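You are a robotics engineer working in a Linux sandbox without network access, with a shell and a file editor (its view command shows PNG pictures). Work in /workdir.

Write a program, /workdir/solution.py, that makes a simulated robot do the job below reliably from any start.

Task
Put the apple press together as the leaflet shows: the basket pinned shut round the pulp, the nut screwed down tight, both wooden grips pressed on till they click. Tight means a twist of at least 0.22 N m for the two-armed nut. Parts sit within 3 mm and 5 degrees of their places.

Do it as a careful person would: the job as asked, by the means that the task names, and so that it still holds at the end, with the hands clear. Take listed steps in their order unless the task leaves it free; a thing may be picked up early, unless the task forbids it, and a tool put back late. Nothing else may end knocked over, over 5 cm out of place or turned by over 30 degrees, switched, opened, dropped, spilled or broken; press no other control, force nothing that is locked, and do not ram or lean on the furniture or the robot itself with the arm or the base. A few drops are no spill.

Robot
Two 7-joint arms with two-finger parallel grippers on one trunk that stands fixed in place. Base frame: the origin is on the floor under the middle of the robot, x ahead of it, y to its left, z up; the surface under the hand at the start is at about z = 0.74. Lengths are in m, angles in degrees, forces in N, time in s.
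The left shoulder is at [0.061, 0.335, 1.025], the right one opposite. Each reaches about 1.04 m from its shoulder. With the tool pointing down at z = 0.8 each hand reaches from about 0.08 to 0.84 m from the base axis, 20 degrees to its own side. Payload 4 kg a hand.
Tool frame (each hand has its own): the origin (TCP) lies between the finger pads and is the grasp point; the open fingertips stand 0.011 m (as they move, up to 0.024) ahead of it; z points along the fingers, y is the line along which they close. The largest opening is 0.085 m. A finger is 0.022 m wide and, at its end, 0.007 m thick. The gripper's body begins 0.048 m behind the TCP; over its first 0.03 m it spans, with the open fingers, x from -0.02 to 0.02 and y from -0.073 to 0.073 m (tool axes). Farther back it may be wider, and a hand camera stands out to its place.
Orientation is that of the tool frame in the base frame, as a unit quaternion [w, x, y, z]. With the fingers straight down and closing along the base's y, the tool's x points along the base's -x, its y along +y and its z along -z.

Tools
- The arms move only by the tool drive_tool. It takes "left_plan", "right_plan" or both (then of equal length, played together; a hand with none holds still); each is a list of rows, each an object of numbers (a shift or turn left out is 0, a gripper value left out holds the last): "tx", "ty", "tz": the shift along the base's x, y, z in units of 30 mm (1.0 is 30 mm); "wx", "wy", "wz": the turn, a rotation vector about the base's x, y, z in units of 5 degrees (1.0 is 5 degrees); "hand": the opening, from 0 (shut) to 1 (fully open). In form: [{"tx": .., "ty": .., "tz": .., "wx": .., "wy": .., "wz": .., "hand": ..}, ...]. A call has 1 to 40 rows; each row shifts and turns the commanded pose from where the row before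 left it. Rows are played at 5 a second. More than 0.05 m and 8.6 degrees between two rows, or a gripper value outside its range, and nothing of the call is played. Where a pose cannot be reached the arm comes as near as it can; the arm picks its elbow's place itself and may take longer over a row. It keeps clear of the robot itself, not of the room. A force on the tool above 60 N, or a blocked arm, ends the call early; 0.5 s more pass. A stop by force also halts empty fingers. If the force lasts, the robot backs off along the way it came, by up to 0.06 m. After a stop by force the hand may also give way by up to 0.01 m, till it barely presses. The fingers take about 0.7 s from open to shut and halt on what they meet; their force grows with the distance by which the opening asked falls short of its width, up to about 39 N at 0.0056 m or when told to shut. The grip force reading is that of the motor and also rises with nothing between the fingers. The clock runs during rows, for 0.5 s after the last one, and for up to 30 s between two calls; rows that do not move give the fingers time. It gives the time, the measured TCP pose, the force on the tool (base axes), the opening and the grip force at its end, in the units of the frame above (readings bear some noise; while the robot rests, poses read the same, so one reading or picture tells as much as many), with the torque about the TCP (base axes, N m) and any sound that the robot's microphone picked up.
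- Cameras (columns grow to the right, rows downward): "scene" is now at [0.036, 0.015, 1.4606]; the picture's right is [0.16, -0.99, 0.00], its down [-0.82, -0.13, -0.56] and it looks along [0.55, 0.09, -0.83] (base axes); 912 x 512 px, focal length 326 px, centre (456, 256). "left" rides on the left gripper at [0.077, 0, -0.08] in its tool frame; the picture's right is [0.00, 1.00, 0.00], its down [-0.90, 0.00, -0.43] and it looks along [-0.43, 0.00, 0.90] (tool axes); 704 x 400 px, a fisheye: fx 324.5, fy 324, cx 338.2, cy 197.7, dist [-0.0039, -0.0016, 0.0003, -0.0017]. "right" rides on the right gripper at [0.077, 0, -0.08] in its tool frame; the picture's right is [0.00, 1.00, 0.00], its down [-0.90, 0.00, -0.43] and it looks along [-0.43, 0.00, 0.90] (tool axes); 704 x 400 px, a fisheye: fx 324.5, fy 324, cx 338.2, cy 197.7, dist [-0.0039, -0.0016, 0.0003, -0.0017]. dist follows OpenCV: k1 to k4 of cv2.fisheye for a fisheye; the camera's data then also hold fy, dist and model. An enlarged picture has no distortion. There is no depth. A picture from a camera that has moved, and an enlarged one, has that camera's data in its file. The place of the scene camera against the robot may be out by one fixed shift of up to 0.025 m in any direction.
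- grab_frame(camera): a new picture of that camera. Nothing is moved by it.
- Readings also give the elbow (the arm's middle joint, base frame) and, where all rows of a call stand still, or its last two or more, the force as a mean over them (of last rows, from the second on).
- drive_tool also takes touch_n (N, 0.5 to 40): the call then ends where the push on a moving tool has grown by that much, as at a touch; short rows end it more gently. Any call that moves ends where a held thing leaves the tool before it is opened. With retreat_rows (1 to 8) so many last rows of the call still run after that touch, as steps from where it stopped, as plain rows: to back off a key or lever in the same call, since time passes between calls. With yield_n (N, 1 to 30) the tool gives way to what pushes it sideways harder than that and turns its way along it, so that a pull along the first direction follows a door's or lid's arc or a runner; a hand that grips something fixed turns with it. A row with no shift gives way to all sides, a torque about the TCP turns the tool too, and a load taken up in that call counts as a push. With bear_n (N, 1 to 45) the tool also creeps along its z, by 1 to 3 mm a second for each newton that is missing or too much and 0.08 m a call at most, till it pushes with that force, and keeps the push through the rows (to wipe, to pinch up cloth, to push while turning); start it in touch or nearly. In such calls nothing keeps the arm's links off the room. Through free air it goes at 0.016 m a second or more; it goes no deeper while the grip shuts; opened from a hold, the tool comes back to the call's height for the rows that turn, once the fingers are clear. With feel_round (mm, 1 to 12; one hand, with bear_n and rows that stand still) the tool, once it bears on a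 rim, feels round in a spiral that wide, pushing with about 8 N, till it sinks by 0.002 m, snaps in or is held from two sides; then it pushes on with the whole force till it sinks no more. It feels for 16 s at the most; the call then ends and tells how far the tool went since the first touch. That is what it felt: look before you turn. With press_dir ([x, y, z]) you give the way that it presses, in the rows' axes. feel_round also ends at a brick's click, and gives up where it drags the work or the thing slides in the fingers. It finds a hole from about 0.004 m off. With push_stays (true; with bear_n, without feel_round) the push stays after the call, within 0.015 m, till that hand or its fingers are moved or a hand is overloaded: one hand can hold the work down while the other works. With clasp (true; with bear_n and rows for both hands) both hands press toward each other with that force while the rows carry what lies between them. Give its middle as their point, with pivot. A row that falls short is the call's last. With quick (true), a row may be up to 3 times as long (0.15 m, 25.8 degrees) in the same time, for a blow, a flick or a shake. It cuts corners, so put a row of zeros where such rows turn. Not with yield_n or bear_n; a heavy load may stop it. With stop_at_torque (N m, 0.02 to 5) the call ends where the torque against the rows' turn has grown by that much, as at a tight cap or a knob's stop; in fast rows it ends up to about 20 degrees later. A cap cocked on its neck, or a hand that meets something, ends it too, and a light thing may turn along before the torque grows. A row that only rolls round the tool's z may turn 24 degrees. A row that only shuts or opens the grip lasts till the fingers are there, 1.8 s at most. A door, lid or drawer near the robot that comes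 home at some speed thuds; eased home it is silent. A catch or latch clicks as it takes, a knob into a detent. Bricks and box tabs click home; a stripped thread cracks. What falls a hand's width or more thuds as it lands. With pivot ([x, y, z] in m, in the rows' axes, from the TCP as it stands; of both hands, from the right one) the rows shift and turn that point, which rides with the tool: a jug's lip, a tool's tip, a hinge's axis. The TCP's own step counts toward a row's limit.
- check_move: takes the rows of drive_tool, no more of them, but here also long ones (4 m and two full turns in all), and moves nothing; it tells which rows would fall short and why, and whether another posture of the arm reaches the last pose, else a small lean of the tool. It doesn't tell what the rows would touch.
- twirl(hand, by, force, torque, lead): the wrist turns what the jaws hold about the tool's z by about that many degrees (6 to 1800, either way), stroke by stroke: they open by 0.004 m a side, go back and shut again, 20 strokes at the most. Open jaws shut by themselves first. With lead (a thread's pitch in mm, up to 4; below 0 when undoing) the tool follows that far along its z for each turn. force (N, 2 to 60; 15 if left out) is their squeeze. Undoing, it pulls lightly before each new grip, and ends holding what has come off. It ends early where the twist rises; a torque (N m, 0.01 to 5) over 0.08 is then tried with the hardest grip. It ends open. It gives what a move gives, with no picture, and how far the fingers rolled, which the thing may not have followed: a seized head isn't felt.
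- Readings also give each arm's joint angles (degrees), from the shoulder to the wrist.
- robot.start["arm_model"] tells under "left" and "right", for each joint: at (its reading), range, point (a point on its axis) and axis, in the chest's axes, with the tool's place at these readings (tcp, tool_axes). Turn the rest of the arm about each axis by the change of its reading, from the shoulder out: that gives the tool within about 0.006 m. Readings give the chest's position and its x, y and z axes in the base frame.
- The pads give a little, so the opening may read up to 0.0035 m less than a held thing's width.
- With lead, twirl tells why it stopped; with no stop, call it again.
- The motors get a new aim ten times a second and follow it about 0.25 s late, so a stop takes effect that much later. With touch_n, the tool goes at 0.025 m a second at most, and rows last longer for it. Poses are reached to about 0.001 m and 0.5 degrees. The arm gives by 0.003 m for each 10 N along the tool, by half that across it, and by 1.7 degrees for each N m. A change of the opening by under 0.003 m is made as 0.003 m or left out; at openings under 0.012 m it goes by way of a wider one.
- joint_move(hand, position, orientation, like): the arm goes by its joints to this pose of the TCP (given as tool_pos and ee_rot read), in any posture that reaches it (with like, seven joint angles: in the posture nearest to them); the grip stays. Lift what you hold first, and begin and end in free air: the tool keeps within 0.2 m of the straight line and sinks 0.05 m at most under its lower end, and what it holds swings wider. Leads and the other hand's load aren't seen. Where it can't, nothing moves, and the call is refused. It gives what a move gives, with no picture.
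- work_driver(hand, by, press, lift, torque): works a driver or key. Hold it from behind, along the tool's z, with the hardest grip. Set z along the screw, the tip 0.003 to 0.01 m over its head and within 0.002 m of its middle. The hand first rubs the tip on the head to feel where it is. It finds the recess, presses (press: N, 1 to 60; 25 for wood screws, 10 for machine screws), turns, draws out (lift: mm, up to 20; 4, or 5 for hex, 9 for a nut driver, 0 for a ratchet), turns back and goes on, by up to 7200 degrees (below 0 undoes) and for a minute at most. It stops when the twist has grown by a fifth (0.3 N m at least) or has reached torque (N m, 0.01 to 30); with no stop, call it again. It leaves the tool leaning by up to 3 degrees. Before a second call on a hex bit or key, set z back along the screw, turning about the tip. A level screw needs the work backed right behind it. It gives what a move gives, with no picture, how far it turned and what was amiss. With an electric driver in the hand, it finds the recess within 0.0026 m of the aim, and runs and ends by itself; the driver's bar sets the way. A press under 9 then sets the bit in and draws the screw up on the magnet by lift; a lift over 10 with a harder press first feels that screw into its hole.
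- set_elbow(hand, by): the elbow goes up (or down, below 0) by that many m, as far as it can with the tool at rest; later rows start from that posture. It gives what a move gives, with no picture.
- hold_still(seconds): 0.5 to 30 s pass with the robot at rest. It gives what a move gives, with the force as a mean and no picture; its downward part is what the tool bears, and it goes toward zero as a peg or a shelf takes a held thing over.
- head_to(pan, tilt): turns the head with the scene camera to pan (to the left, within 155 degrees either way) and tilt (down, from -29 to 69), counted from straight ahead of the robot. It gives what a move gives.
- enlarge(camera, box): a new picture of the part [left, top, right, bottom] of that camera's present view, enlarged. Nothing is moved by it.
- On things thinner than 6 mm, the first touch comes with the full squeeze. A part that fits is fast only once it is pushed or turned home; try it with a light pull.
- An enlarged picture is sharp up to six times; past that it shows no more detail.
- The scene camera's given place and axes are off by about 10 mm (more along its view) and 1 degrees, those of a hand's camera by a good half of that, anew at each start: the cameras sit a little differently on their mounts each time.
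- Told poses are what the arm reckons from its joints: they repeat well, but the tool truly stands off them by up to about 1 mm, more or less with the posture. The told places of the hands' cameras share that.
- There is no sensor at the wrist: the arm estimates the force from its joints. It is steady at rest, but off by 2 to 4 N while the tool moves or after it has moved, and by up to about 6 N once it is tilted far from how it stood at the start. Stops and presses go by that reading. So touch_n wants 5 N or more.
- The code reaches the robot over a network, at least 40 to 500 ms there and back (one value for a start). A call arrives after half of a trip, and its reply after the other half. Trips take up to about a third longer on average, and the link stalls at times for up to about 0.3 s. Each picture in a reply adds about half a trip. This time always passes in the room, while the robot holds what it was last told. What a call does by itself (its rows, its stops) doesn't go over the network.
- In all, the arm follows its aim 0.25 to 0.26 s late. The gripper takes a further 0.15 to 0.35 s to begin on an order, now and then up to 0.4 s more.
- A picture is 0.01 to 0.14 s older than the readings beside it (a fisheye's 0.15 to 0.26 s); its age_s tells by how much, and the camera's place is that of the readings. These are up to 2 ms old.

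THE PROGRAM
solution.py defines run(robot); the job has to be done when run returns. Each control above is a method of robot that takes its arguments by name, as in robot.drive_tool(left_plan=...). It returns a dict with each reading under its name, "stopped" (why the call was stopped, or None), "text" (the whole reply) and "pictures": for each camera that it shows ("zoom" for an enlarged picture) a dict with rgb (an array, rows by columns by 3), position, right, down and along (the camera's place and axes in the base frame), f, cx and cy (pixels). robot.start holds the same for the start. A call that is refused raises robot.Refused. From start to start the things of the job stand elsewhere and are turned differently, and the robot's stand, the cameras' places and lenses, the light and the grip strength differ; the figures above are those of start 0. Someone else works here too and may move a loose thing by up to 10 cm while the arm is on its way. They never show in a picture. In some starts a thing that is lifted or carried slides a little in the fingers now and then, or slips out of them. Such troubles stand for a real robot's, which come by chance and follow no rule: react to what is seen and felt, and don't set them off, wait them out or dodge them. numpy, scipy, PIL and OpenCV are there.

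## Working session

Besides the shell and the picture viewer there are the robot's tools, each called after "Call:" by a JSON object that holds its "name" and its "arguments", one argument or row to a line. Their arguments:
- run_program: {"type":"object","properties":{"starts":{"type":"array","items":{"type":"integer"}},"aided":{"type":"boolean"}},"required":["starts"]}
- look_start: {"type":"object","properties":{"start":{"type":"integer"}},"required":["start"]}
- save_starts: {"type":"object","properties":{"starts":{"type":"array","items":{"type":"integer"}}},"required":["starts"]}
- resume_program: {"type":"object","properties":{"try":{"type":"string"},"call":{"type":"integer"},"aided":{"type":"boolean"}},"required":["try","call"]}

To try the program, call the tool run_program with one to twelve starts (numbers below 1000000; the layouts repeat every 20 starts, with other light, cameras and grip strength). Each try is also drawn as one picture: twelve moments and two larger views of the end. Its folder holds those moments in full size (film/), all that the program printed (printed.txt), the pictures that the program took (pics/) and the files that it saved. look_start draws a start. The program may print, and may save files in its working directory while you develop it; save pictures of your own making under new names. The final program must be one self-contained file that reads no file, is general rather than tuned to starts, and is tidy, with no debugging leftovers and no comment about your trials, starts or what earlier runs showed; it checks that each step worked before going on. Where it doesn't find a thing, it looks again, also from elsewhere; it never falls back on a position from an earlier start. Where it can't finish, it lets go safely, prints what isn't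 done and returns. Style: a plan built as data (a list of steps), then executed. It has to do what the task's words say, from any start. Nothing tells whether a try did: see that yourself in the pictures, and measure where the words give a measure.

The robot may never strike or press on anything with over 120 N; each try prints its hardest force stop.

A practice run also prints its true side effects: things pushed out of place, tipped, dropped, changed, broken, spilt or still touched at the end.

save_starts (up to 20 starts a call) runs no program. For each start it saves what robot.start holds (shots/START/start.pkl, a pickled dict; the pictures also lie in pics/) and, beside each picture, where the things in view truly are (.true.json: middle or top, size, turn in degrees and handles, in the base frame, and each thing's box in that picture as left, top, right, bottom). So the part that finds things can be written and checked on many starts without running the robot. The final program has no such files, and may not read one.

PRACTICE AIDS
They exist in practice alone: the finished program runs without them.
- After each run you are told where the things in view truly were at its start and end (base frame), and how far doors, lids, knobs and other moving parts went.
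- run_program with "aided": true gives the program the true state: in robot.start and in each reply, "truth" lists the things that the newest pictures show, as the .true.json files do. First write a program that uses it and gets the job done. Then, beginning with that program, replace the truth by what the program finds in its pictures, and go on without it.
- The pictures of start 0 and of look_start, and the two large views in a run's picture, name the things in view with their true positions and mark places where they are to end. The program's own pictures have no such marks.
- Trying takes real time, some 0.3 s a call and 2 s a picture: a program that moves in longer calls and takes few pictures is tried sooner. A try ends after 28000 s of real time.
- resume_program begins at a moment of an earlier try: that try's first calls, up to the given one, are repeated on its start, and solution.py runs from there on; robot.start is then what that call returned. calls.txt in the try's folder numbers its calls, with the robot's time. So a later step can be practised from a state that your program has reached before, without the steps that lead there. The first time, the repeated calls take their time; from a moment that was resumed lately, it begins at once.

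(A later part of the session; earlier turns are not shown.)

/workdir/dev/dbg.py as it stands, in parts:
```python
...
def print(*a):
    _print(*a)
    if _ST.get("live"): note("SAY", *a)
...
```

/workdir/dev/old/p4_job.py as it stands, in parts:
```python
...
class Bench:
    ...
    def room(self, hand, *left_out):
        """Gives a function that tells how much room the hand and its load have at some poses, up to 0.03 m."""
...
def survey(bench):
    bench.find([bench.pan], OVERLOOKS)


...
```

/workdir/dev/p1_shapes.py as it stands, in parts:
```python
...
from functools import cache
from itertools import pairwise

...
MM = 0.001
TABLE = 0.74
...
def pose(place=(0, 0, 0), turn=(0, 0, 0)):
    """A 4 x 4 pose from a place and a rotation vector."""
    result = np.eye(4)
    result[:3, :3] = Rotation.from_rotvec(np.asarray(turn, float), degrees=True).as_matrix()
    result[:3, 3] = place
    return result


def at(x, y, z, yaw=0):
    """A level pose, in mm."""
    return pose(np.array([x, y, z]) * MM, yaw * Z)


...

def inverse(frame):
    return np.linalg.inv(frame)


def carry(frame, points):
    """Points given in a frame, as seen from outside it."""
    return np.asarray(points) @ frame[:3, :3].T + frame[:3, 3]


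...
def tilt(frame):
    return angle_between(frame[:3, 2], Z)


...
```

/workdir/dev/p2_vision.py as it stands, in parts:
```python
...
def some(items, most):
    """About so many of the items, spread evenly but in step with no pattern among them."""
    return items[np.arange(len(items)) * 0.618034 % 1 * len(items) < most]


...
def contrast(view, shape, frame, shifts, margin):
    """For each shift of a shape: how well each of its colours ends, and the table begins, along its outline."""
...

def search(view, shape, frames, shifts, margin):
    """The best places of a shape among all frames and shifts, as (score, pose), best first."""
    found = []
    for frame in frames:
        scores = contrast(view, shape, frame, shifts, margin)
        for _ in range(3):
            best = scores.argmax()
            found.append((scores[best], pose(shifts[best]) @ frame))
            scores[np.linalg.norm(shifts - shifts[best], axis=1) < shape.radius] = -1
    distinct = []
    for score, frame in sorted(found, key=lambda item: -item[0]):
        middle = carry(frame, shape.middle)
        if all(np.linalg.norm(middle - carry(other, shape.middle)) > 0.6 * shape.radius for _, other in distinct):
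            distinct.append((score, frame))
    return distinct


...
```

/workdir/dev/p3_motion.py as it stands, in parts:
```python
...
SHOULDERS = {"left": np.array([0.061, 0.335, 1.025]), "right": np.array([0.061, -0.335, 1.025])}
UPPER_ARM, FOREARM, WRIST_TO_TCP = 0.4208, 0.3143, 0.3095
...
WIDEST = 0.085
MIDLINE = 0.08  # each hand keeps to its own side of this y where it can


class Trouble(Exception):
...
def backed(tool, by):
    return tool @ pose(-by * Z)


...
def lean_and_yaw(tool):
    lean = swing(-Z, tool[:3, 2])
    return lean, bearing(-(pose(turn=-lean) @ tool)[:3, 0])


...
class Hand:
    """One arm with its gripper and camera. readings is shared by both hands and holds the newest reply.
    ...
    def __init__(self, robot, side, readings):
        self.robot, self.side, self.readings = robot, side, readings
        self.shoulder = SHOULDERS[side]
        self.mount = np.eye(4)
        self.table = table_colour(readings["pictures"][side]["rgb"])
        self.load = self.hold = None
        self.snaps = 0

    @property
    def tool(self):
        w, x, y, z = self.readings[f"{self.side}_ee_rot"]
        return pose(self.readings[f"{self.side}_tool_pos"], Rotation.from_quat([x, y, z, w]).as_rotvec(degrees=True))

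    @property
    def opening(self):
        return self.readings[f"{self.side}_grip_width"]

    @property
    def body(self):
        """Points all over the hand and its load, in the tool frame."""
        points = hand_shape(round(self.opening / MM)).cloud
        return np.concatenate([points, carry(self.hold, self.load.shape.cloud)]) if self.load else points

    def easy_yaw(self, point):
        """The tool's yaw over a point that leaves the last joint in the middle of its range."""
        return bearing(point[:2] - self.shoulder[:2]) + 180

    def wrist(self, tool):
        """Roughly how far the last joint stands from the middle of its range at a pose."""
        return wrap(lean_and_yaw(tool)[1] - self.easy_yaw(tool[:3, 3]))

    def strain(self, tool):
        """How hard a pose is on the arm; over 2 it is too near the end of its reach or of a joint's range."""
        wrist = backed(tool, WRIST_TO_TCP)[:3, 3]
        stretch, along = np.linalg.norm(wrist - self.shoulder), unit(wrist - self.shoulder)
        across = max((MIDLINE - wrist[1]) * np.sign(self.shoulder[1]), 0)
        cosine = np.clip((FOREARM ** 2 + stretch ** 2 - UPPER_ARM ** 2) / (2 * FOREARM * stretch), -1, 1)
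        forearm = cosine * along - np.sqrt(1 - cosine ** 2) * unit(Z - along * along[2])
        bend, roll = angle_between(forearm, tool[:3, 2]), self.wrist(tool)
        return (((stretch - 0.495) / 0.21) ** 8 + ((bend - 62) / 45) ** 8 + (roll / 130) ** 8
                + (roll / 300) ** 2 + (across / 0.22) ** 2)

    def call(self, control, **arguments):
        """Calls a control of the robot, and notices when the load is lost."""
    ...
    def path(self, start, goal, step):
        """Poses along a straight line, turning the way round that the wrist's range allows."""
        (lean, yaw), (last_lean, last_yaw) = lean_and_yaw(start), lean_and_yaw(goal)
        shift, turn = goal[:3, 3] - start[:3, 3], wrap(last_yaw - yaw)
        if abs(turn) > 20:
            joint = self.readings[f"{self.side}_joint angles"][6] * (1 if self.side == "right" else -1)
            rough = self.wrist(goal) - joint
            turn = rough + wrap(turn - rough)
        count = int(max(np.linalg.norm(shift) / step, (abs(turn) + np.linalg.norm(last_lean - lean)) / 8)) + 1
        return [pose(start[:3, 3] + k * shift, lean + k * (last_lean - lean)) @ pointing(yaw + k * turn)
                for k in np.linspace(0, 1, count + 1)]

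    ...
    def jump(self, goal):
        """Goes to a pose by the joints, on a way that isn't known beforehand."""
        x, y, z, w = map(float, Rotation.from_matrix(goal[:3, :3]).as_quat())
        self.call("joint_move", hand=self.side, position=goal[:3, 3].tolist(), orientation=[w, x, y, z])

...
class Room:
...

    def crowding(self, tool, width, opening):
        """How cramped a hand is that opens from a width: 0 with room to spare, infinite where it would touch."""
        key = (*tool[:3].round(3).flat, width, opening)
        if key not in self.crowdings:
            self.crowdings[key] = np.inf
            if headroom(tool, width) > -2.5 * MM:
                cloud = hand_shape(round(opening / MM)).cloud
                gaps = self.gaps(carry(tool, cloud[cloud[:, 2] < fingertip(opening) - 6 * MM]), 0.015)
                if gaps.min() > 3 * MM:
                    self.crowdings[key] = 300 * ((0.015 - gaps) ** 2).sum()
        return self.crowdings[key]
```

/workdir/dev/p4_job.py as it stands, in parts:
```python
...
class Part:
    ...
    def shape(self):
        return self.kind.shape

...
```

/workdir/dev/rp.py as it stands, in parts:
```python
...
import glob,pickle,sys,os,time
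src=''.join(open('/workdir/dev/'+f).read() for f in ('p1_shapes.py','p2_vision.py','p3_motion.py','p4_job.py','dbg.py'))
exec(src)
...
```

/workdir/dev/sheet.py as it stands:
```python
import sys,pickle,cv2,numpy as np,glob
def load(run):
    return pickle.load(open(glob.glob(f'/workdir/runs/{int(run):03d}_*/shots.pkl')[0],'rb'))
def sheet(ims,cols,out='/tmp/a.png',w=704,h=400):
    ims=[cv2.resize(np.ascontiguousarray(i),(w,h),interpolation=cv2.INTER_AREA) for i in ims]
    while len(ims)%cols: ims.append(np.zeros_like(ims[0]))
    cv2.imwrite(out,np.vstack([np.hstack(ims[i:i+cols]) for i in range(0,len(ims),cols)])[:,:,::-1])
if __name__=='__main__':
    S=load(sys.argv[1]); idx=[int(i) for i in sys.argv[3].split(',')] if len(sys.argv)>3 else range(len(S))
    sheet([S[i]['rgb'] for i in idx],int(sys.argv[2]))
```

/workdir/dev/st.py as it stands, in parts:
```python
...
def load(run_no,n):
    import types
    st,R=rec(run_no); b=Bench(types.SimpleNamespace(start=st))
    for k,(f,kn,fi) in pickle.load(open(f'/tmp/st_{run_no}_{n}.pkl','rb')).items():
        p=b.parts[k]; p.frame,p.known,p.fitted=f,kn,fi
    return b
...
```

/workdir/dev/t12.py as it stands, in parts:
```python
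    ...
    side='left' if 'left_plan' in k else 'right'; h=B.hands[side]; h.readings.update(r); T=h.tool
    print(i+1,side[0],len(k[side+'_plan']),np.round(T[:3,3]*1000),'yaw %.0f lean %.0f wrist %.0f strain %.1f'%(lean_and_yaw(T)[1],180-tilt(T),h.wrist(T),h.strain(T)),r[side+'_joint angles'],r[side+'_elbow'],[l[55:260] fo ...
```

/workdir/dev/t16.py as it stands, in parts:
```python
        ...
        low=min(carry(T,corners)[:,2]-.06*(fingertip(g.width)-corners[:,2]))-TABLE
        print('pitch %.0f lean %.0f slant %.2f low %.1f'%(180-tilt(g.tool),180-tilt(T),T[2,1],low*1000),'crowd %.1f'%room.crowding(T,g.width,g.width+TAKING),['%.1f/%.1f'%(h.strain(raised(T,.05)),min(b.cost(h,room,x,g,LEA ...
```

Call:
{"name": "run_program", "arguments": {
  "starts": [1,2,3,4,5,6],
  "aided": true
}}

```text
start 1: the program ran to its end; ended at 47 s after 502 calls; force stops 0; side effects: none; picture: runs/021_start1/film.png
truly, at the start (base frame, m): iron press pan middle [0.433, 0.087, 0.83], turned -92.0 degrees; basket half with black eyes middle [0.586, 0.322, 0.783], turned -106.0 degrees; basket half with red eyes middle [0.359, 0.367, 0.783], turned 106.0 degrees; pressing disc middle [0.591, -0.087, 0.756], turned -90.0 degrees; thick steel washer middle [0.411, -0.263, 0.744], turned -121.0 degrees; brass-headed pin middle [0.47, 0.403, 0.771], turned -105.0 degrees; dark spacer block middle [0.454, -0.056, 0.747], turned -81.0 degrees; brass-headed pin middle [0.445, 0.514, 0.771], turned -105.0 degrees; dark spacer block middle [0.396, -0.136, 0.747], turned -78.0 degrees; two-armed nut middle [0.314, -0.128, 0.76], turned -82.0 degrees; wooden grip middle [0.649, -0.19, 0.761], turned -107.0 degrees; wooden grip middle [0.476, -0.255,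 0.761], turned -65.0 degrees; pin holder middle [0.47, 0.403, 0.758], turned -105.0 degrees
truly, at the end (base frame, m): iron press pan middle [0.433, 0.087, 0.83], turned -92.0 degrees; basket half with black eyes middle [0.586, 0.322, 0.783], turned -106.0 degrees; basket half with red eyes middle [0.359, 0.367, 0.783], turned 106.0 degrees; pressing disc middle [0.591, -0.087, 0.756], turned -90.0 degrees; thick steel washer middle [0.411, -0.263, 0.744], turned -121.0 degrees; brass-headed pin middle [0.47, 0.403, 0.771], turned -105.0 degrees; dark spacer block middle [0.454, -0.056, 0.747], turned -81.0 degrees; brass-headed pin middle [0.445, 0.514, 0.771], turned -105.0 degrees; dark spacer block middle [0.396, -0.136, 0.747], turned -78.0 degrees; two-armed nut middle [0.314, -0.128, 0.76], turned -82.0 degrees; wooden grip middle [0.649, -0.19, 0.761], turned -107.0 degrees; wooden grip middle [0.476, -0.255, 0.761], turned -65.0 degrees; pin holder middle [0.445, 0.514, 0.758], turned -105.0 degrees; pin holder middle [0.47, 0.403, 0.758], turned -105.0 degrees
[-42.7, 9.3, 3.0, 86.2, -0.5, 84.6, 15.9] [-56.8, 0.5, -27.4, 96.3, 0.2, 83.3, 9.2]

start 2: the program ran to its end; ended at 235 s after 502 calls; force stops 0; side effects: none; picture: runs/021_start2/film.png
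truly, at the start (base frame, m): iron press pan middle [0.419, 0.096, 0.83], turned -65.0 degrees; basket half with black eyes middle [0.553, 0.342, 0.783], turned -84.0 degrees; basket half with red eyes middle [0.44, 0.334, 0.783], turned 87.0 degrees; pressing disc middle [0.547, -0.102, 0.756], turned -87.0 degrees; thick steel washer middle [0.396, -0.259, 0.744], turned -102.0 degrees; brass-headed pin middle [0.455, 0.513, 0.771], turned -96.0 degrees; dark spacer block middle [0.45, -0.07, 0.747], turned -90.0 degrees; brass-headed pin middle [0.676, 0.402, 0.771], turned -99.0 degrees; dark spacer block middle [0.449, -0.168, 0.747], turned -97.0 degrees; two-armed nut middle [0.369, -0.123, 0.76], turned -110.0 degrees; wooden grip middle [0.622, -0.225, 0.761], turned -78.0 degrees; wooden grip middle [0.667, -0.278, 0.761], turned -53.0 degrees; leaflet middle [0.739, 0.125, 0.873], turned -91.0 degrees
truly, at the end (base frame, m): iron press pan middle [0.419, 0.096, 0.83], turned -65.0 degrees; basket half with black eyes middle [0.553, 0.342, 0.783], turned -84.0 degrees; basket half with red eyes middle [0.44, 0.334, 0.783], turned 87.0 degrees; pressing disc middle [0.547, -0.102, 0.756], turned -87.0 degrees; thick steel washer middle [0.396, -0.259, 0.744], turned -102.0 degrees; brass-headed pin middle [0.455, 0.513, 0.771], turned -96.0 degrees; dark spacer block middle [0.45, -0.07, 0.747], turned -90.0 degrees; brass-headed pin middle [0.676, 0.402, 0.771], turned -99.0 degrees; dark spacer block middle [0.449, -0.168, 0.747], turned -97.0 degrees; two-armed nut middle [0.369, -0.123, 0.76], turned -110.0 degrees; wooden grip middle [0.622, -0.225, 0.761], turned -78.0 degrees; wooden grip middle [0.667, -0.278, 0.761], turned -53.0 degrees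; pin holder middle [0.455, 0.513, 0.758], turned -96.0 degrees
[-34.9, 9.2, 12.5, 86.4, -2.1, 84.6, 17.6] [-44.5, -0.1, -15.1, 96.7, -0.1, 83.4, 9.4]

start 3: the program ran to its end; ended at 185 s after 502 calls; force stops 0; side effects: none; picture: runs/021_start3/film.png
truly, at the start (base frame, m): iron press pan middle [0.537, 0.101, 0.83], turned -106.0 degrees; basket half with black eyes middle [0.517, 0.34, 0.783], turned -91.0 degrees; basket half with red eyes middle [0.352, 0.274, 0.783], turned 87.0 degrees; pressing disc middle [0.62, -0.103, 0.756], turned -109.0 degrees; thick steel washer middle [0.47, -0.239, 0.744], turned -57.0 degrees; brass-headed pin middle [0.412, 0.478, 0.771], turned -53.0 degrees; dark spacer block middle [0.489, -0.062, 0.747], turned -72.0 degrees; brass-headed pin middle [0.627, 0.366, 0.771], turned -85.0 degrees; dark spacer block middle [0.405, -0.107, 0.747], turned -68.0 degrees; two-armed nut middle [0.329, -0.134, 0.76], turned -93.0 degrees; wooden grip middle [0.54, -0.207, 0.761], turned -107.0 degrees; wooden grip middle [0.492, -0.167, 0.761], turned -54.0 degrees; pin holder middle [0.627, 0.366, 0.758], turned -85.0 degrees; leaflet middle [0.837, 0.069, 0.873], turned -94.0 degrees; pin holder middle [0.412, 0.478, 0.758], turned -53.0 degrees
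truly, at the end (base frame, m): iron press pan middle [0.537, 0.101, 0.83], turned -106.0 degrees; basket half with black eyes middle [0.517, 0.34, 0.783], turned -91.0 degrees; basket half with red eyes middle [0.352, 0.274, 0.783], turned 87.0 degrees; pressing disc middle [0.62, -0.103, 0.756], turned -109.0 degrees; thick steel washer middle [0.47, -0.239, 0.744], turned -57.0 degrees; brass-headed pin middle [0.412, 0.478, 0.771], turned -53.0 degrees; dark spacer block middle [0.489, -0.062, 0.747], turned -72.0 degrees; brass-headed pin middle [0.627, 0.366, 0.771], turned -85.0 degrees; dark spacer block middle [0.405, -0.107, 0.747], turned -68.0 degrees; two-armed nut middle [0.329, -0.134, 0.76], turned -93.0 degrees; wooden grip middle [0.54, -0.207, 0.761], turned -107.0 degrees; wooden grip middle [0.492, -0.167, 0.761], turned -54.0 degrees; pin holder middle [0.412, 0.478, 0.758], turned -53.0 degrees
[-40.5, 9.3, 5.9, 86.6, -1.0, 84.2, 16.4] [-47.9, 0.0, -18.4, 96.6, -0.1, 83.4, 9.7]

start 4: the program ran to its end; ended at 59 s after 502 calls; force stops 0; side effects: none; picture: runs/021_start4/film.png
truly, at the start (base frame, m): iron press pan middle [0.517, 0.098, 0.83], turned -109.0 degrees; basket half with black eyes middle [0.656, 0.327, 0.783], turned -76.0 degrees; basket half with red eyes middle [0.475, 0.347, 0.783], turned 98.0 degrees; pressing disc middle [0.599, -0.111, 0.756], turned -85.0 degrees; thick steel washer middle [0.44, -0.236, 0.744], turned -82.0 degrees; brass-headed pin middle [0.351, 0.441, 0.771], turned -117.0 degrees; dark spacer block middle [0.334, -0.027, 0.747], turned -86.0 degrees; brass-headed pin middle [0.502, 0.508, 0.771], turned -120.0 degrees; dark spacer block middle [0.456, -0.163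, 0.747], turned -67.0 degrees; two-armed nut middle [0.369, -0.157, 0.76], turned -109.0 degrees; wooden grip middle [0.533, -0.237, 0.761], turned -101.0 degrees; wooden grip middle [0.537, -0.308, 0.761], turned -97.0 degrees; pin holder middle [0.351, 0.441, 0.758], turned -117.0 degrees
truly, at the end (base frame, m): iron press pan middle [0.517, 0.098, 0.83], turned -109.0 degrees; basket half with black eyes middle [0.656, 0.327, 0.783], turned -76.0 degrees; basket half with red eyes middle [0.475, 0.347, 0.783], turned 98.0 degrees; pressing disc middle [0.599, -0.111, 0.756], turned -85.0 degrees; thick steel washer middle [0.44, -0.236, 0.744], turned -82.0 degrees; brass-headed pin middle [0.351, 0.441, 0.771], turned -117.0 degrees; dark spacer block middle [0.334, -0.027, 0.747], turned -86.0 degrees; brass-headed pin middle [0.502, 0.508, 0.771], turned -120.0 degrees; dark spacer block middle [0.456, -0.163, 0.747], turned -67.0 degrees; two-armed nut middle [0.369, -0.157, 0.76], turned -109.0 degrees; wooden grip middle [0.533, -0.237, 0.761], turned -101.0 degrees; wooden grip middle [0.537, -0.308, 0.761], turned -97.0 degrees; pin holder middle [0.351, 0.441, 0.758], turned -117.0 degrees; pin holder middle [0.502, 0.508, 0.758], turned -120.0 degrees
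[-37.5, 9.3, 9.6, 86.4, -1.5, 84.5, 17.0] [-39.7, -0.2, -10.4, 96.8, -0.1, 83.4, 9.3]

start 5: the program ran to its end; ended at 106 s after 502 calls; force stops 0; side effects: none; picture: runs/021_start5/film.png
truly, at the start (base frame, m): iron press pan middle [0.508, 0.085, 0.83], turned -86.0 degrees; basket half with black eyes middle [0.58, 0.302, 0.783], turned -101.0 degrees; basket half with red eyes middle [0.381, 0.332, 0.783], turned 61.0 degrees; pressing disc middle [0.543, -0.143, 0.756], turned -90.0 degrees; thick steel washer middle [0.425, -0.266, 0.744], turned -86.0 degrees; brass-headed pin middle [0.369, 0.473, 0.771], turned -77.0 degrees; dark spacer block middle [0.442, -0.062, 0.747], turned -101.0 degrees; brass-headed pin middle [0.553, 0.504, 0.771], turned -109.0 degrees; dark spacer block middle [0.398, -0.149, 0.747], turned -76.0 degrees; two-armed nut middle [0.302, -0.066, 0.76], turned -99.0 degrees; wooden grip middle [0.667, -0.198, 0.761], turned -85.0 degrees; wooden grip middle [0.476, -0.243, 0.761], turned -122.0 degrees
truly, at the end (base frame, m): iron press pan middle [0.508, 0.085, 0.83], turned -86.0 degrees; basket half with black eyes middle [0.58, 0.302, 0.783], turned -101.0 degrees; basket half with red eyes middle [0.381, 0.332, 0.783], turned 61.0 degrees; pressing disc middle [0.543, -0.143, 0.756], turned -90.0 degrees; thick steel washer middle [0.425, -0.266, 0.744], turned -86.0 degrees; brass-headed pin middle [0.369, 0.473, 0.771], turned -77.0 degrees; dark spacer block middle [0.442, -0.062, 0.747], turned -101.0 degrees; brass-headed pin middle [0.553, 0.504, 0.771], turned -109.0 degrees; dark spacer block middle [0.398, -0.149, 0.747], turned -76.0 degrees; two-armed nut middle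 [0.302, -0.066, 0.76], turned -99.0 degrees; wooden grip middle [0.667, -0.198, 0.761], turned -85.0 degrees; wooden grip middle [0.476, -0.243, 0.761], turned -122.0 degrees; pin holder middle [0.369, 0.473, 0.758], turned -77.0 degrees; pin holder middle [0.553, 0.504, 0.758], turned -109.0 degrees
[-38.3, 9.1, 8.4, 86.6, -1.4, 84.4, 16.9] [-62.8, 0.2, -33.3, 96.5, 0.2, 83.2, 9.6]

start 6: the program ran to its end; ended at 63 s after 502 calls; force stops 0; side effects: none; picture: runs/021_start6/film.png
truly, at the start (base frame, m): iron press pan middle [0.444, 0.064, 0.83], turned -88.0 degrees; basket half with black eyes middle [0.567, 0.305, 0.783], turned -93.0 degrees; basket half with red eyes middle [0.34, 0.278, 0.783], turned 85.0 degrees; pressing disc middle [0.569, -0.127, 0.756], turned -109.0 degrees; thick steel washer middle [0.436, -0.218, 0.744], turned -108.0 degrees; brass-headed pin middle [0.484, 0.428, 0.771], turned -89.0 degrees; dark spacer block middle [0.441, -0.073, 0.747], turned -97.0 degrees; brass-headed pin middle [0.417, 0.501, 0.771], turned -104.0 degrees; dark spacer block middle [0.433, -0.149, 0.747], turned -101.0 degrees; two-armed nut middle [0.359, -0.168, 0.76], turned -85.0 degrees; wooden grip middle [0.589, -0.259, 0.761], turned -118.0 degrees; wooden grip middle [0.497, -0.302, 0.761], turned -111.0 degrees; pin holder middle [0.484, 0.428, 0.758], turned -89.0 degrees; leaflet middle [0.798, 0.163, 0.873], turned -92.0 degrees; pin holder middle [0.417, 0.501, 0.758], turned -104.0 degrees
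truly, at the end (base frame, m): iron press pan middle [0.444, 0.064, 0.83], turned -88.0 degrees; basket half with black eyes middle [0.567, 0.305, 0.783], turned -93.0 degrees; basket half with red eyes middle [0.34, 0.278, 0.783], turned 85.0 degrees; pressing disc middle [0.569, -0.127, 0.756], turned -109.0 degrees; thick steel washer middle [0.436, -0.218, 0.744], turned -108.0 degrees; brass-headed pin middle [0.484, 0.428, 0.771], turned -89.0 degrees; dark spacer block middle [0.441, -0.073, 0.747], turned -97.0 degrees; brass-headed pin middle [0.417, 0.501, 0.771], turned -104.0 degrees; dark spacer block middle [0.433, -0.149, 0.747], turned -101.0 degrees; two-armed nut middle [0.359, -0.168, 0.76], turned -85.0 degrees; wooden grip middle [0.589, -0.259, 0.761], turned -118.0 degrees; wooden grip middle [0.497, -0.302, 0.761], turned -111.0 degrees; pin holder middle [0.417, 0.501, 0.758], turned -104.0 degrees; pin holder middle [0.484, 0.428, 0.758], turned -89.0 degrees
[-53.2, 9.8, -10.0, 85.8, 1.9, 84.5, 13.1] [-76.9, 1.2, -48.4, 95.7, 1.1, 83.5, 8.4]
```

```bash
cd /workdir/dev && cat > t19.py <<'E'
from rp import *
import re,collections
D=sum((pickle.load(open(f,'rb')) for f in glob.glob('/workdir/runs/021_*/survey.pkl')),[])
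C=collections.Counter(re.sub(r'[-\d.]+','#',d[4])[:230] for d in D)
for k,v in C.most_common(8): print(v,k)
ok=np.array(['every row is in reach' in d[4] for d in D]); S=np.array([d[2] for d in D])
for lo,hi in ((0,.3),(.3,.6),(.6,1),(1,1.5),(1.5,2),(2,3)):
    m=(S>=lo)&(S<hi); print(lo,hi,m.sum(),'fail %.3f'%(1-ok[m].mean()))
n=0
for d,o in zip(D,ok):
    if not o and d[2]<1 and n<25:
        n+=1; w=backed(d[1],WRIST_TO_TCP)[:3,3]; print(d[0][0],'tcp',d[1][:3,3],'wrist',w,'s %.2f'%d[2],'yaw %.0f'%lean_and_yaw(d[1])[1],d[3],d[4][:150].replace('\n',' ').replace('hand would fall short',''))
E
python t19.py
```

```text
2939 every row is in reach
21 right hand would fall short: row # (row #: joint # at its end (# is at the shoulder); short by # m and # degrees; another posture of the arm reaches the last pose)
11 left hand would fall short: row # (row #: joint # at its end (# is at the shoulder); short by # m and # degrees; another posture of the arm reaches the last pose)
2 left hand would fall short: row # (row #: the arm would meet the robot's body; short by # m and # degrees; another posture of the arm reaches the last pose)
2 right hand would fall short: row #, #, #, # (row #: the arm would meet the other arm; short by # m and # degrees; no clear posture reaches the last pose from here; it does with the tool turned by [#, #, #] degrees about the base a
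2 right hand would fall short: row # (row #: the arm would meet the robot's body; short by # m and # degrees; another posture of the arm reaches the last pose)
2 right hand would fall short: row #, # (row #: the arm would meet the other arm; short by # m and # degrees; no clear posture reaches the last pose from here; it does with the tool turned by [#, #, #] degrees about the base axes)
2 right hand would fall short: row #, # (row #: joint # at its end (# is at the shoulder); short by # m and # degrees; another posture of the arm reaches the last pose)
0 0.3 1363 fail 0.001
0.3 0.6 418 fail 0.007
0.6 1 358 fail 0.011
1 1.5 293 fail 0.038
1.5 2 246 fail 0.057
2 3 322 fail 0.087
r tcp [0.26 0.   0.97] wrist [-0.   -0.01  1.12] s 0.21 yaw -30 30 right : row 29 (row 29: the arm would meet the robot's body; short by 0.017 m and 6.0 degrees; no clear posture reaches the last 
r tcp [ 0.28 -0.05  0.86] wrist [ 0.07 -0.01  1.08] s 0.93 yaw 109 18 right : row 18 (row 18: the arm would meet the robot's body; short by 0.034 m and 0.0 degrees; another posture of the arm reaches
l tcp [ 0.28 -0.16  0.89] wrist [0.11 0.05 1.05] s 0.95 yaw 108 28 left : row 28 (row 28: the arm would meet the robot's body; short by 0.02 m and 0.0 degrees; another posture of the arm reaches t
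r tcp [0.34 0.28 0.85] wrist [0.12 0.12 1.  ] s 0.45 yaw 135 29 right : row 24 (row 24: the arm would meet the robot's body; short by 0.009 m and 1.0 degrees; another posture of the arm reaches
r tcp [ 0.26 -0.04  0.91] wrist [-0.   -0.    1.07] s 0.30 yaw 137 17 right : row 16, 17 (row 16: the arm would meet the robot's body; short by 0.017 m and 2.0 degrees; no clear posture reaches the l
l tcp [0.33 0.06 0.84] wrist [0.06 0.04 1.  ] s 0.88 yaw -126 22 left : row 19, 20, 21, 22 (row 19: the arm would meet the robot's body; short by 0.01 m and 1.0 degrees; another posture of the a
r tcp [ 0.34 -0.02  0.84] wrist [ 0.08 -0.03  1.  ] s 0.54 yaw 142 20 right : row 17, 18, 19, 20 (row 17: the arm would meet the robot's body; short by 0.009 m and 1.0 degrees; another posture of the
r tcp [0.3  0.11 0.89] wrist [0.08 0.25 1.05] s 0.86 yaw 143 23 right : row 22, 23 (row 22: the arm would meet the other arm; short by 0.019 m and 0.0 degrees; no clear posture reaches the last
```

```bash
cd /workdir/dev && cat >> t19.py <<'E'
print()
hands={s:Hand.__new__(Hand) for s in SHOULDERS}
for s,h in hands.items(): h.shoulder=SHOULDERS[s]
for d,o in zip(D,ok):
    w=backed(d[1],WRIST_TO_TCP)[:3,3]; h=hands[d[0]]
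    s2=d[2]+(0.16/max(np.linalg.norm((w[0],max(abs(w[1])-.3,0))),.05))**6
    if not o and s2<2:
        print(d[0][0],'wrist',w,'s %.2f'%s2,'roll %.0f'%h.wrist(d[1]),'lean %.0f'%(180-tilt(d[1])),d[3],d[4][:110].replace('\n',' ').replace('hand would fall short',''))
E
python t19.py | tail -n +23
```

```text
l wrist [0.74 0.52 1.16] s 1.53 roll 55 lean 0 18 left : row 15 (row 15: joint 4 at its end (1 is at the shoulder); short by 0.01 m and 1.0
r wrist [0.63 0.05 1.  ] s 1.50 roll -30 lean 45 19 right : row 15 (row 15: joint 6 at its end (1 is at the shoulder); short by 0.018 m and 2
r wrist [0.16 0.29 1.06] s 1.96 roll 83 lean 60 29 right : row 29 (row 29: the arm would meet the other arm; short by 0.012 m and 0.0 degree
r wrist [ 0.73 -0.24  1.01] s 1.21 roll -75 lean 45 16 right : row 12 (row 12: joint 6 at its end (1 is at the shoulder); short by 0.021 m and 5
l wrist [0.71 0.6  1.16] s 1.54 roll 35 lean 0 17 left : row 14 (row 14: joint 4 at its end (1 is at the shoulder); short by 0.011 m and 1.
r wrist [ 0.73 -0.42  0.99] s 1.07 roll -13 lean 45 13 right : row 9 (row 9: joint 6 at its end (1 is at the shoulder); short by 0.024 m and 4.0
r wrist [0.59 0.14 1.08] s 1.75 roll -110 lean 0 27 right : row 23 (row 23: joint 4 at its end (1 is at the shoulder); short by 0.01 m and 1.
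r wrist [ 0.72 -0.09  1.1 ] s 1.16 roll 49 lean 0 24 right : row 20 (row 20: joint 4 at its end (1 is at the shoulder); short by 0.006 m and 1
l wrist [0.72 0.47 1.05] s 1.44 roll 68 lean 45 17 left : row 14 (row 14: joint 6 at its end (1 is at the shoulder); short by 0.007 m and 2.
r wrist [0.62 0.09 1.12] s 1.37 roll -24 lean 0 26 right : row 23 (row 23: joint 4 at its end (1 is at the shoulder); short by 0.008 m and 0
r wrist [ 0.72 -0.13  1.01] s 1.82 roll -61 lean 45 18 right : row 14 (row 14: joint 6 at its end (1 is at the shoulder); short by 0.029 m and 3
r wrist [ 0.77 -0.46  1.05] s 1.78 roll -13 lean 25 17 right : row 13 (row 13: joint 6 at its end (1 is at the shoulder); short by 0.021 m and 2
r wrist [ 0.72 -0.38  0.95] s 1.96 roll 50 lean 60 22 right : row 18 (row 18: joint 6 at its end (1 is at the shoulder); short by 0.007 m and 2
l wrist [0.7  0.02 1.07] s 1.45 roll 62 lean 0 28 left : row 24 (row 24: joint 4 at its end (1 is at the shoulder); short by 0.014 m and 0.
l wrist [0.76 0.49 1.08] s 1.77 roll 83 lean 25 21 left : row 17 (row 17: joint 4 at its end (1 is at the shoulder); short by 0.016 m and 2.
```

```bash
cd /workdir/dev && cat e3.py | cut -c1-220 | head -30; cp -r /workdir/dev /tmp/dev_backup_1; python - <<'E'
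import re
def sub(f,a,b,n=1):
    t=open(f).read(); assert t.count(a)>=1,(f,a); assert n!=1 or t.count(a)==1,(f,a,t.count(a)); open(f,'w').write(t.replace(a,b))
# ---- p1
sub('p1_shapes.py','from itertools import pairwise','from itertools import combinations, pairwise')
sub('p1_shapes.py','''def inverse(frame):''','''def pivoted(frame, point, turn):
    return pose(point, turn) @ pose(-point) @ frame


def inverse(frame):''')
# ---- p2
sub('p2_vision.py','''def search(view, shape, frames, shifts, margin):
    """The best places of a shape among all frames and shifts, as (score, pose), best first."""
    found = []
    for frame in frames:
        scores = contrast(view, shape, frame, shifts, margin)
        for _ in range(3):
            best = scores.argmax()
            found.append((scores[best], pose(shifts[best]) @ frame))
            scores[np.linalg.norm(shifts - shifts[best], axis=1) < shape.radius] = -1
''','''def search(view, shape, frames, shifts, margin, room=None):
    """The best places of a shape among all frames and shifts, as (score, pose), best first.

    With a room, the shape is tried on top of the things in it instead of on the table.
    """
    found = []
    for frame in frames:
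        tried = room.landings(shape, frame, shifts) if room else shifts
        scores = contrast(view, shape, frame, tried, margin)
        for _ in range(3):
            best = scores.argmax()
            found.append((scores[best], pose(tried[best]) @ frame))
            scores[np.linalg.norm(tried - tried[best], axis=1) < shape.radius] = -1
''')
# ---- p3
sub('p3_motion.py','''MIDLINE = 0.08  # each hand keeps to its own side of this y where it can
''','''MIDLINE = 0.08  # each hand keeps to its own side of this y where it can
EASY_JOINTS = [-30, 20, 0, 80, 0, 85, 15]
''')
sub('p3_motion.py','''    def easy_yaw(self, point):''','''    @property
    def joints(self):
        return self.readings[f"{self.side}_joint angles"]

    @property
    def twisted(self):
        """Whether the shoulder has wound itself round toward the end of its range."""
        return max(abs(self.joints[0]), abs(self.joints[2])) > 120

    def easy_yaw(self, point):''')
sub('p3_motion.py','''        """How hard a pose is on the arm; over 2 it is too near the end of its reach or of a joint's range."""''',
'''        """How hard a pose is on the arm; over 2 it is too near the trunk, or the end of its reach or of a joint."""''')
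sub('p3_motion.py','''        cosine = np.clip(''','''        from_trunk = max(np.hypot(wrist[0], max(abs(wrist[1]) - 0.3, 0)), 0.05)
        cosine = np.clip(''')
sub('p3_motion.py','''(across / 0.22) ** 2)''','''(across / 0.22) ** 2 + (0.16 / from_trunk) ** 6)''')
sub('p3_motion.py','''            joint = self.readings[f"{self.side}_joint angles"][6] * (1 if self.side == "right" else -1)
            rough = self.wrist(goal) - joint
''','''            rough = self.wrist(goal) - self.joints[6] * (1 if self.side == "right" else -1)
''')
sub('p3_motion.py','''        """Goes to a pose by the joints, on a way that isn't known beforehand."""
        x, y, z, w = map(float, Rotation.from_matrix(goal[:3, :3]).as_quat())
        self.call("joint_move", hand=self.side, position=goal[:3, 3].tolist(), orientation=[w, x, y, z])''',
'''        """Goes to a pose by the joints and into an easy posture, on a way that isn't known beforehand."""
        x, y, z, w = map(float, Rotation.from_matrix(goal[:3, :3]).as_quat())
        self.call("joint_move", hand=self.side, position=goal[:3, 3].tolist(), orientation=[w, x, y, z],
                  like=EASY_JOINTS)''')
sub('p3_motion.py','''    def crowding(self, tool''','''    def landings(self, shape, frame, shifts):
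        """Level shifts of a shape, raised so that it lies on whatever is under it; those with the highest
        thing under it no more than a few mm over the table are left out, if there are others."""
        cell, things, points = 4 * MM, self.tree.data, carry(frame, some(shape.cloud, 150))
        relief = np.full((512, 512), TABLE)
        np.maximum.at(relief, tuple(np.round(things[:, :2].T / cell).astype(int)), things[:, 2])
        x, y = np.round((points[:, :2] + shifts[:, None, :2]) / cell).astype(int).T
        lifts = (relief[x, y].T - points[:, 2]).max(1)
        return (shifts + lifts[:, None] * Z)[lifts >= min(3 * MM, lifts.max())]

    def crowding(self, tool''')
E
```

```text
def run(robot):
    readings = dict(robot.start); r = robot.grab_frame(camera="right"); readings.update(r)
    hand = Hand(robot, "right", readings)
    def tr():
        t = {t["name"]: t for t in hand.call("hold_still", seconds=0.5)["truth"]}
        return t["two-armed nut"], t["iron press pan"]
    def rep(*a):
        n, p = tr(); note("M", *a, "yaw %.2f" % lean_and_yaw(hand.tool)[1], readings["right_ft_force"], "nut", n["yaw"], n["tilt"], n["foot_top_z"], "pan", p["yaw"], p["centre"]); return n
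    nut, pan = tr(); note(nut, pan)
    hand.spread(0.042)
    F = pose((*nut["centre"][:2], nut["foot_top_z"][0]), nut["yaw"] * Z)
    g = min([F @ pinch((0, 0, 24), 19, 0.042, y) for y in (0, 180)], key=lambda t: abs(hand.wrist(t) - 114))
    note("wrist", hand.wrist(g))
    hand.move(raised(g, 0.04)); hand.move(raised(g, 0.016))
    for i in range(16):
        g = raised(g, -0.001 * (i < 12))
        hand.move(raised(g, 0.016)); hand.feel(g, 0.004)
        r = hand.drive([{"wz": -228 / 12 / 5}] * 12, stop_at_torque=0.35)
        rep(i, r["stopped"], r["right_moment"])
        if r["stopped"]: break
        hand.drive([{"tz": 0.016 / 0.03}, {"tz": 0.0}] + [{"wz": 228 / 10 / 5}] * 10)
    def st(d):
        hand.drive([{"wz": -d / 5}, {"wz": 0.0}, {"wz": 0.0}])
        m = np.array([hand.call("hold_still", seconds=0.5)["right_moment"] for _ in range(8)])
        rep(d, m.mean(0), m[:, 2].std().round(2))
    for d in [0, -5, -5]: st(d)
    for d in [2] * 9: st(d)
```

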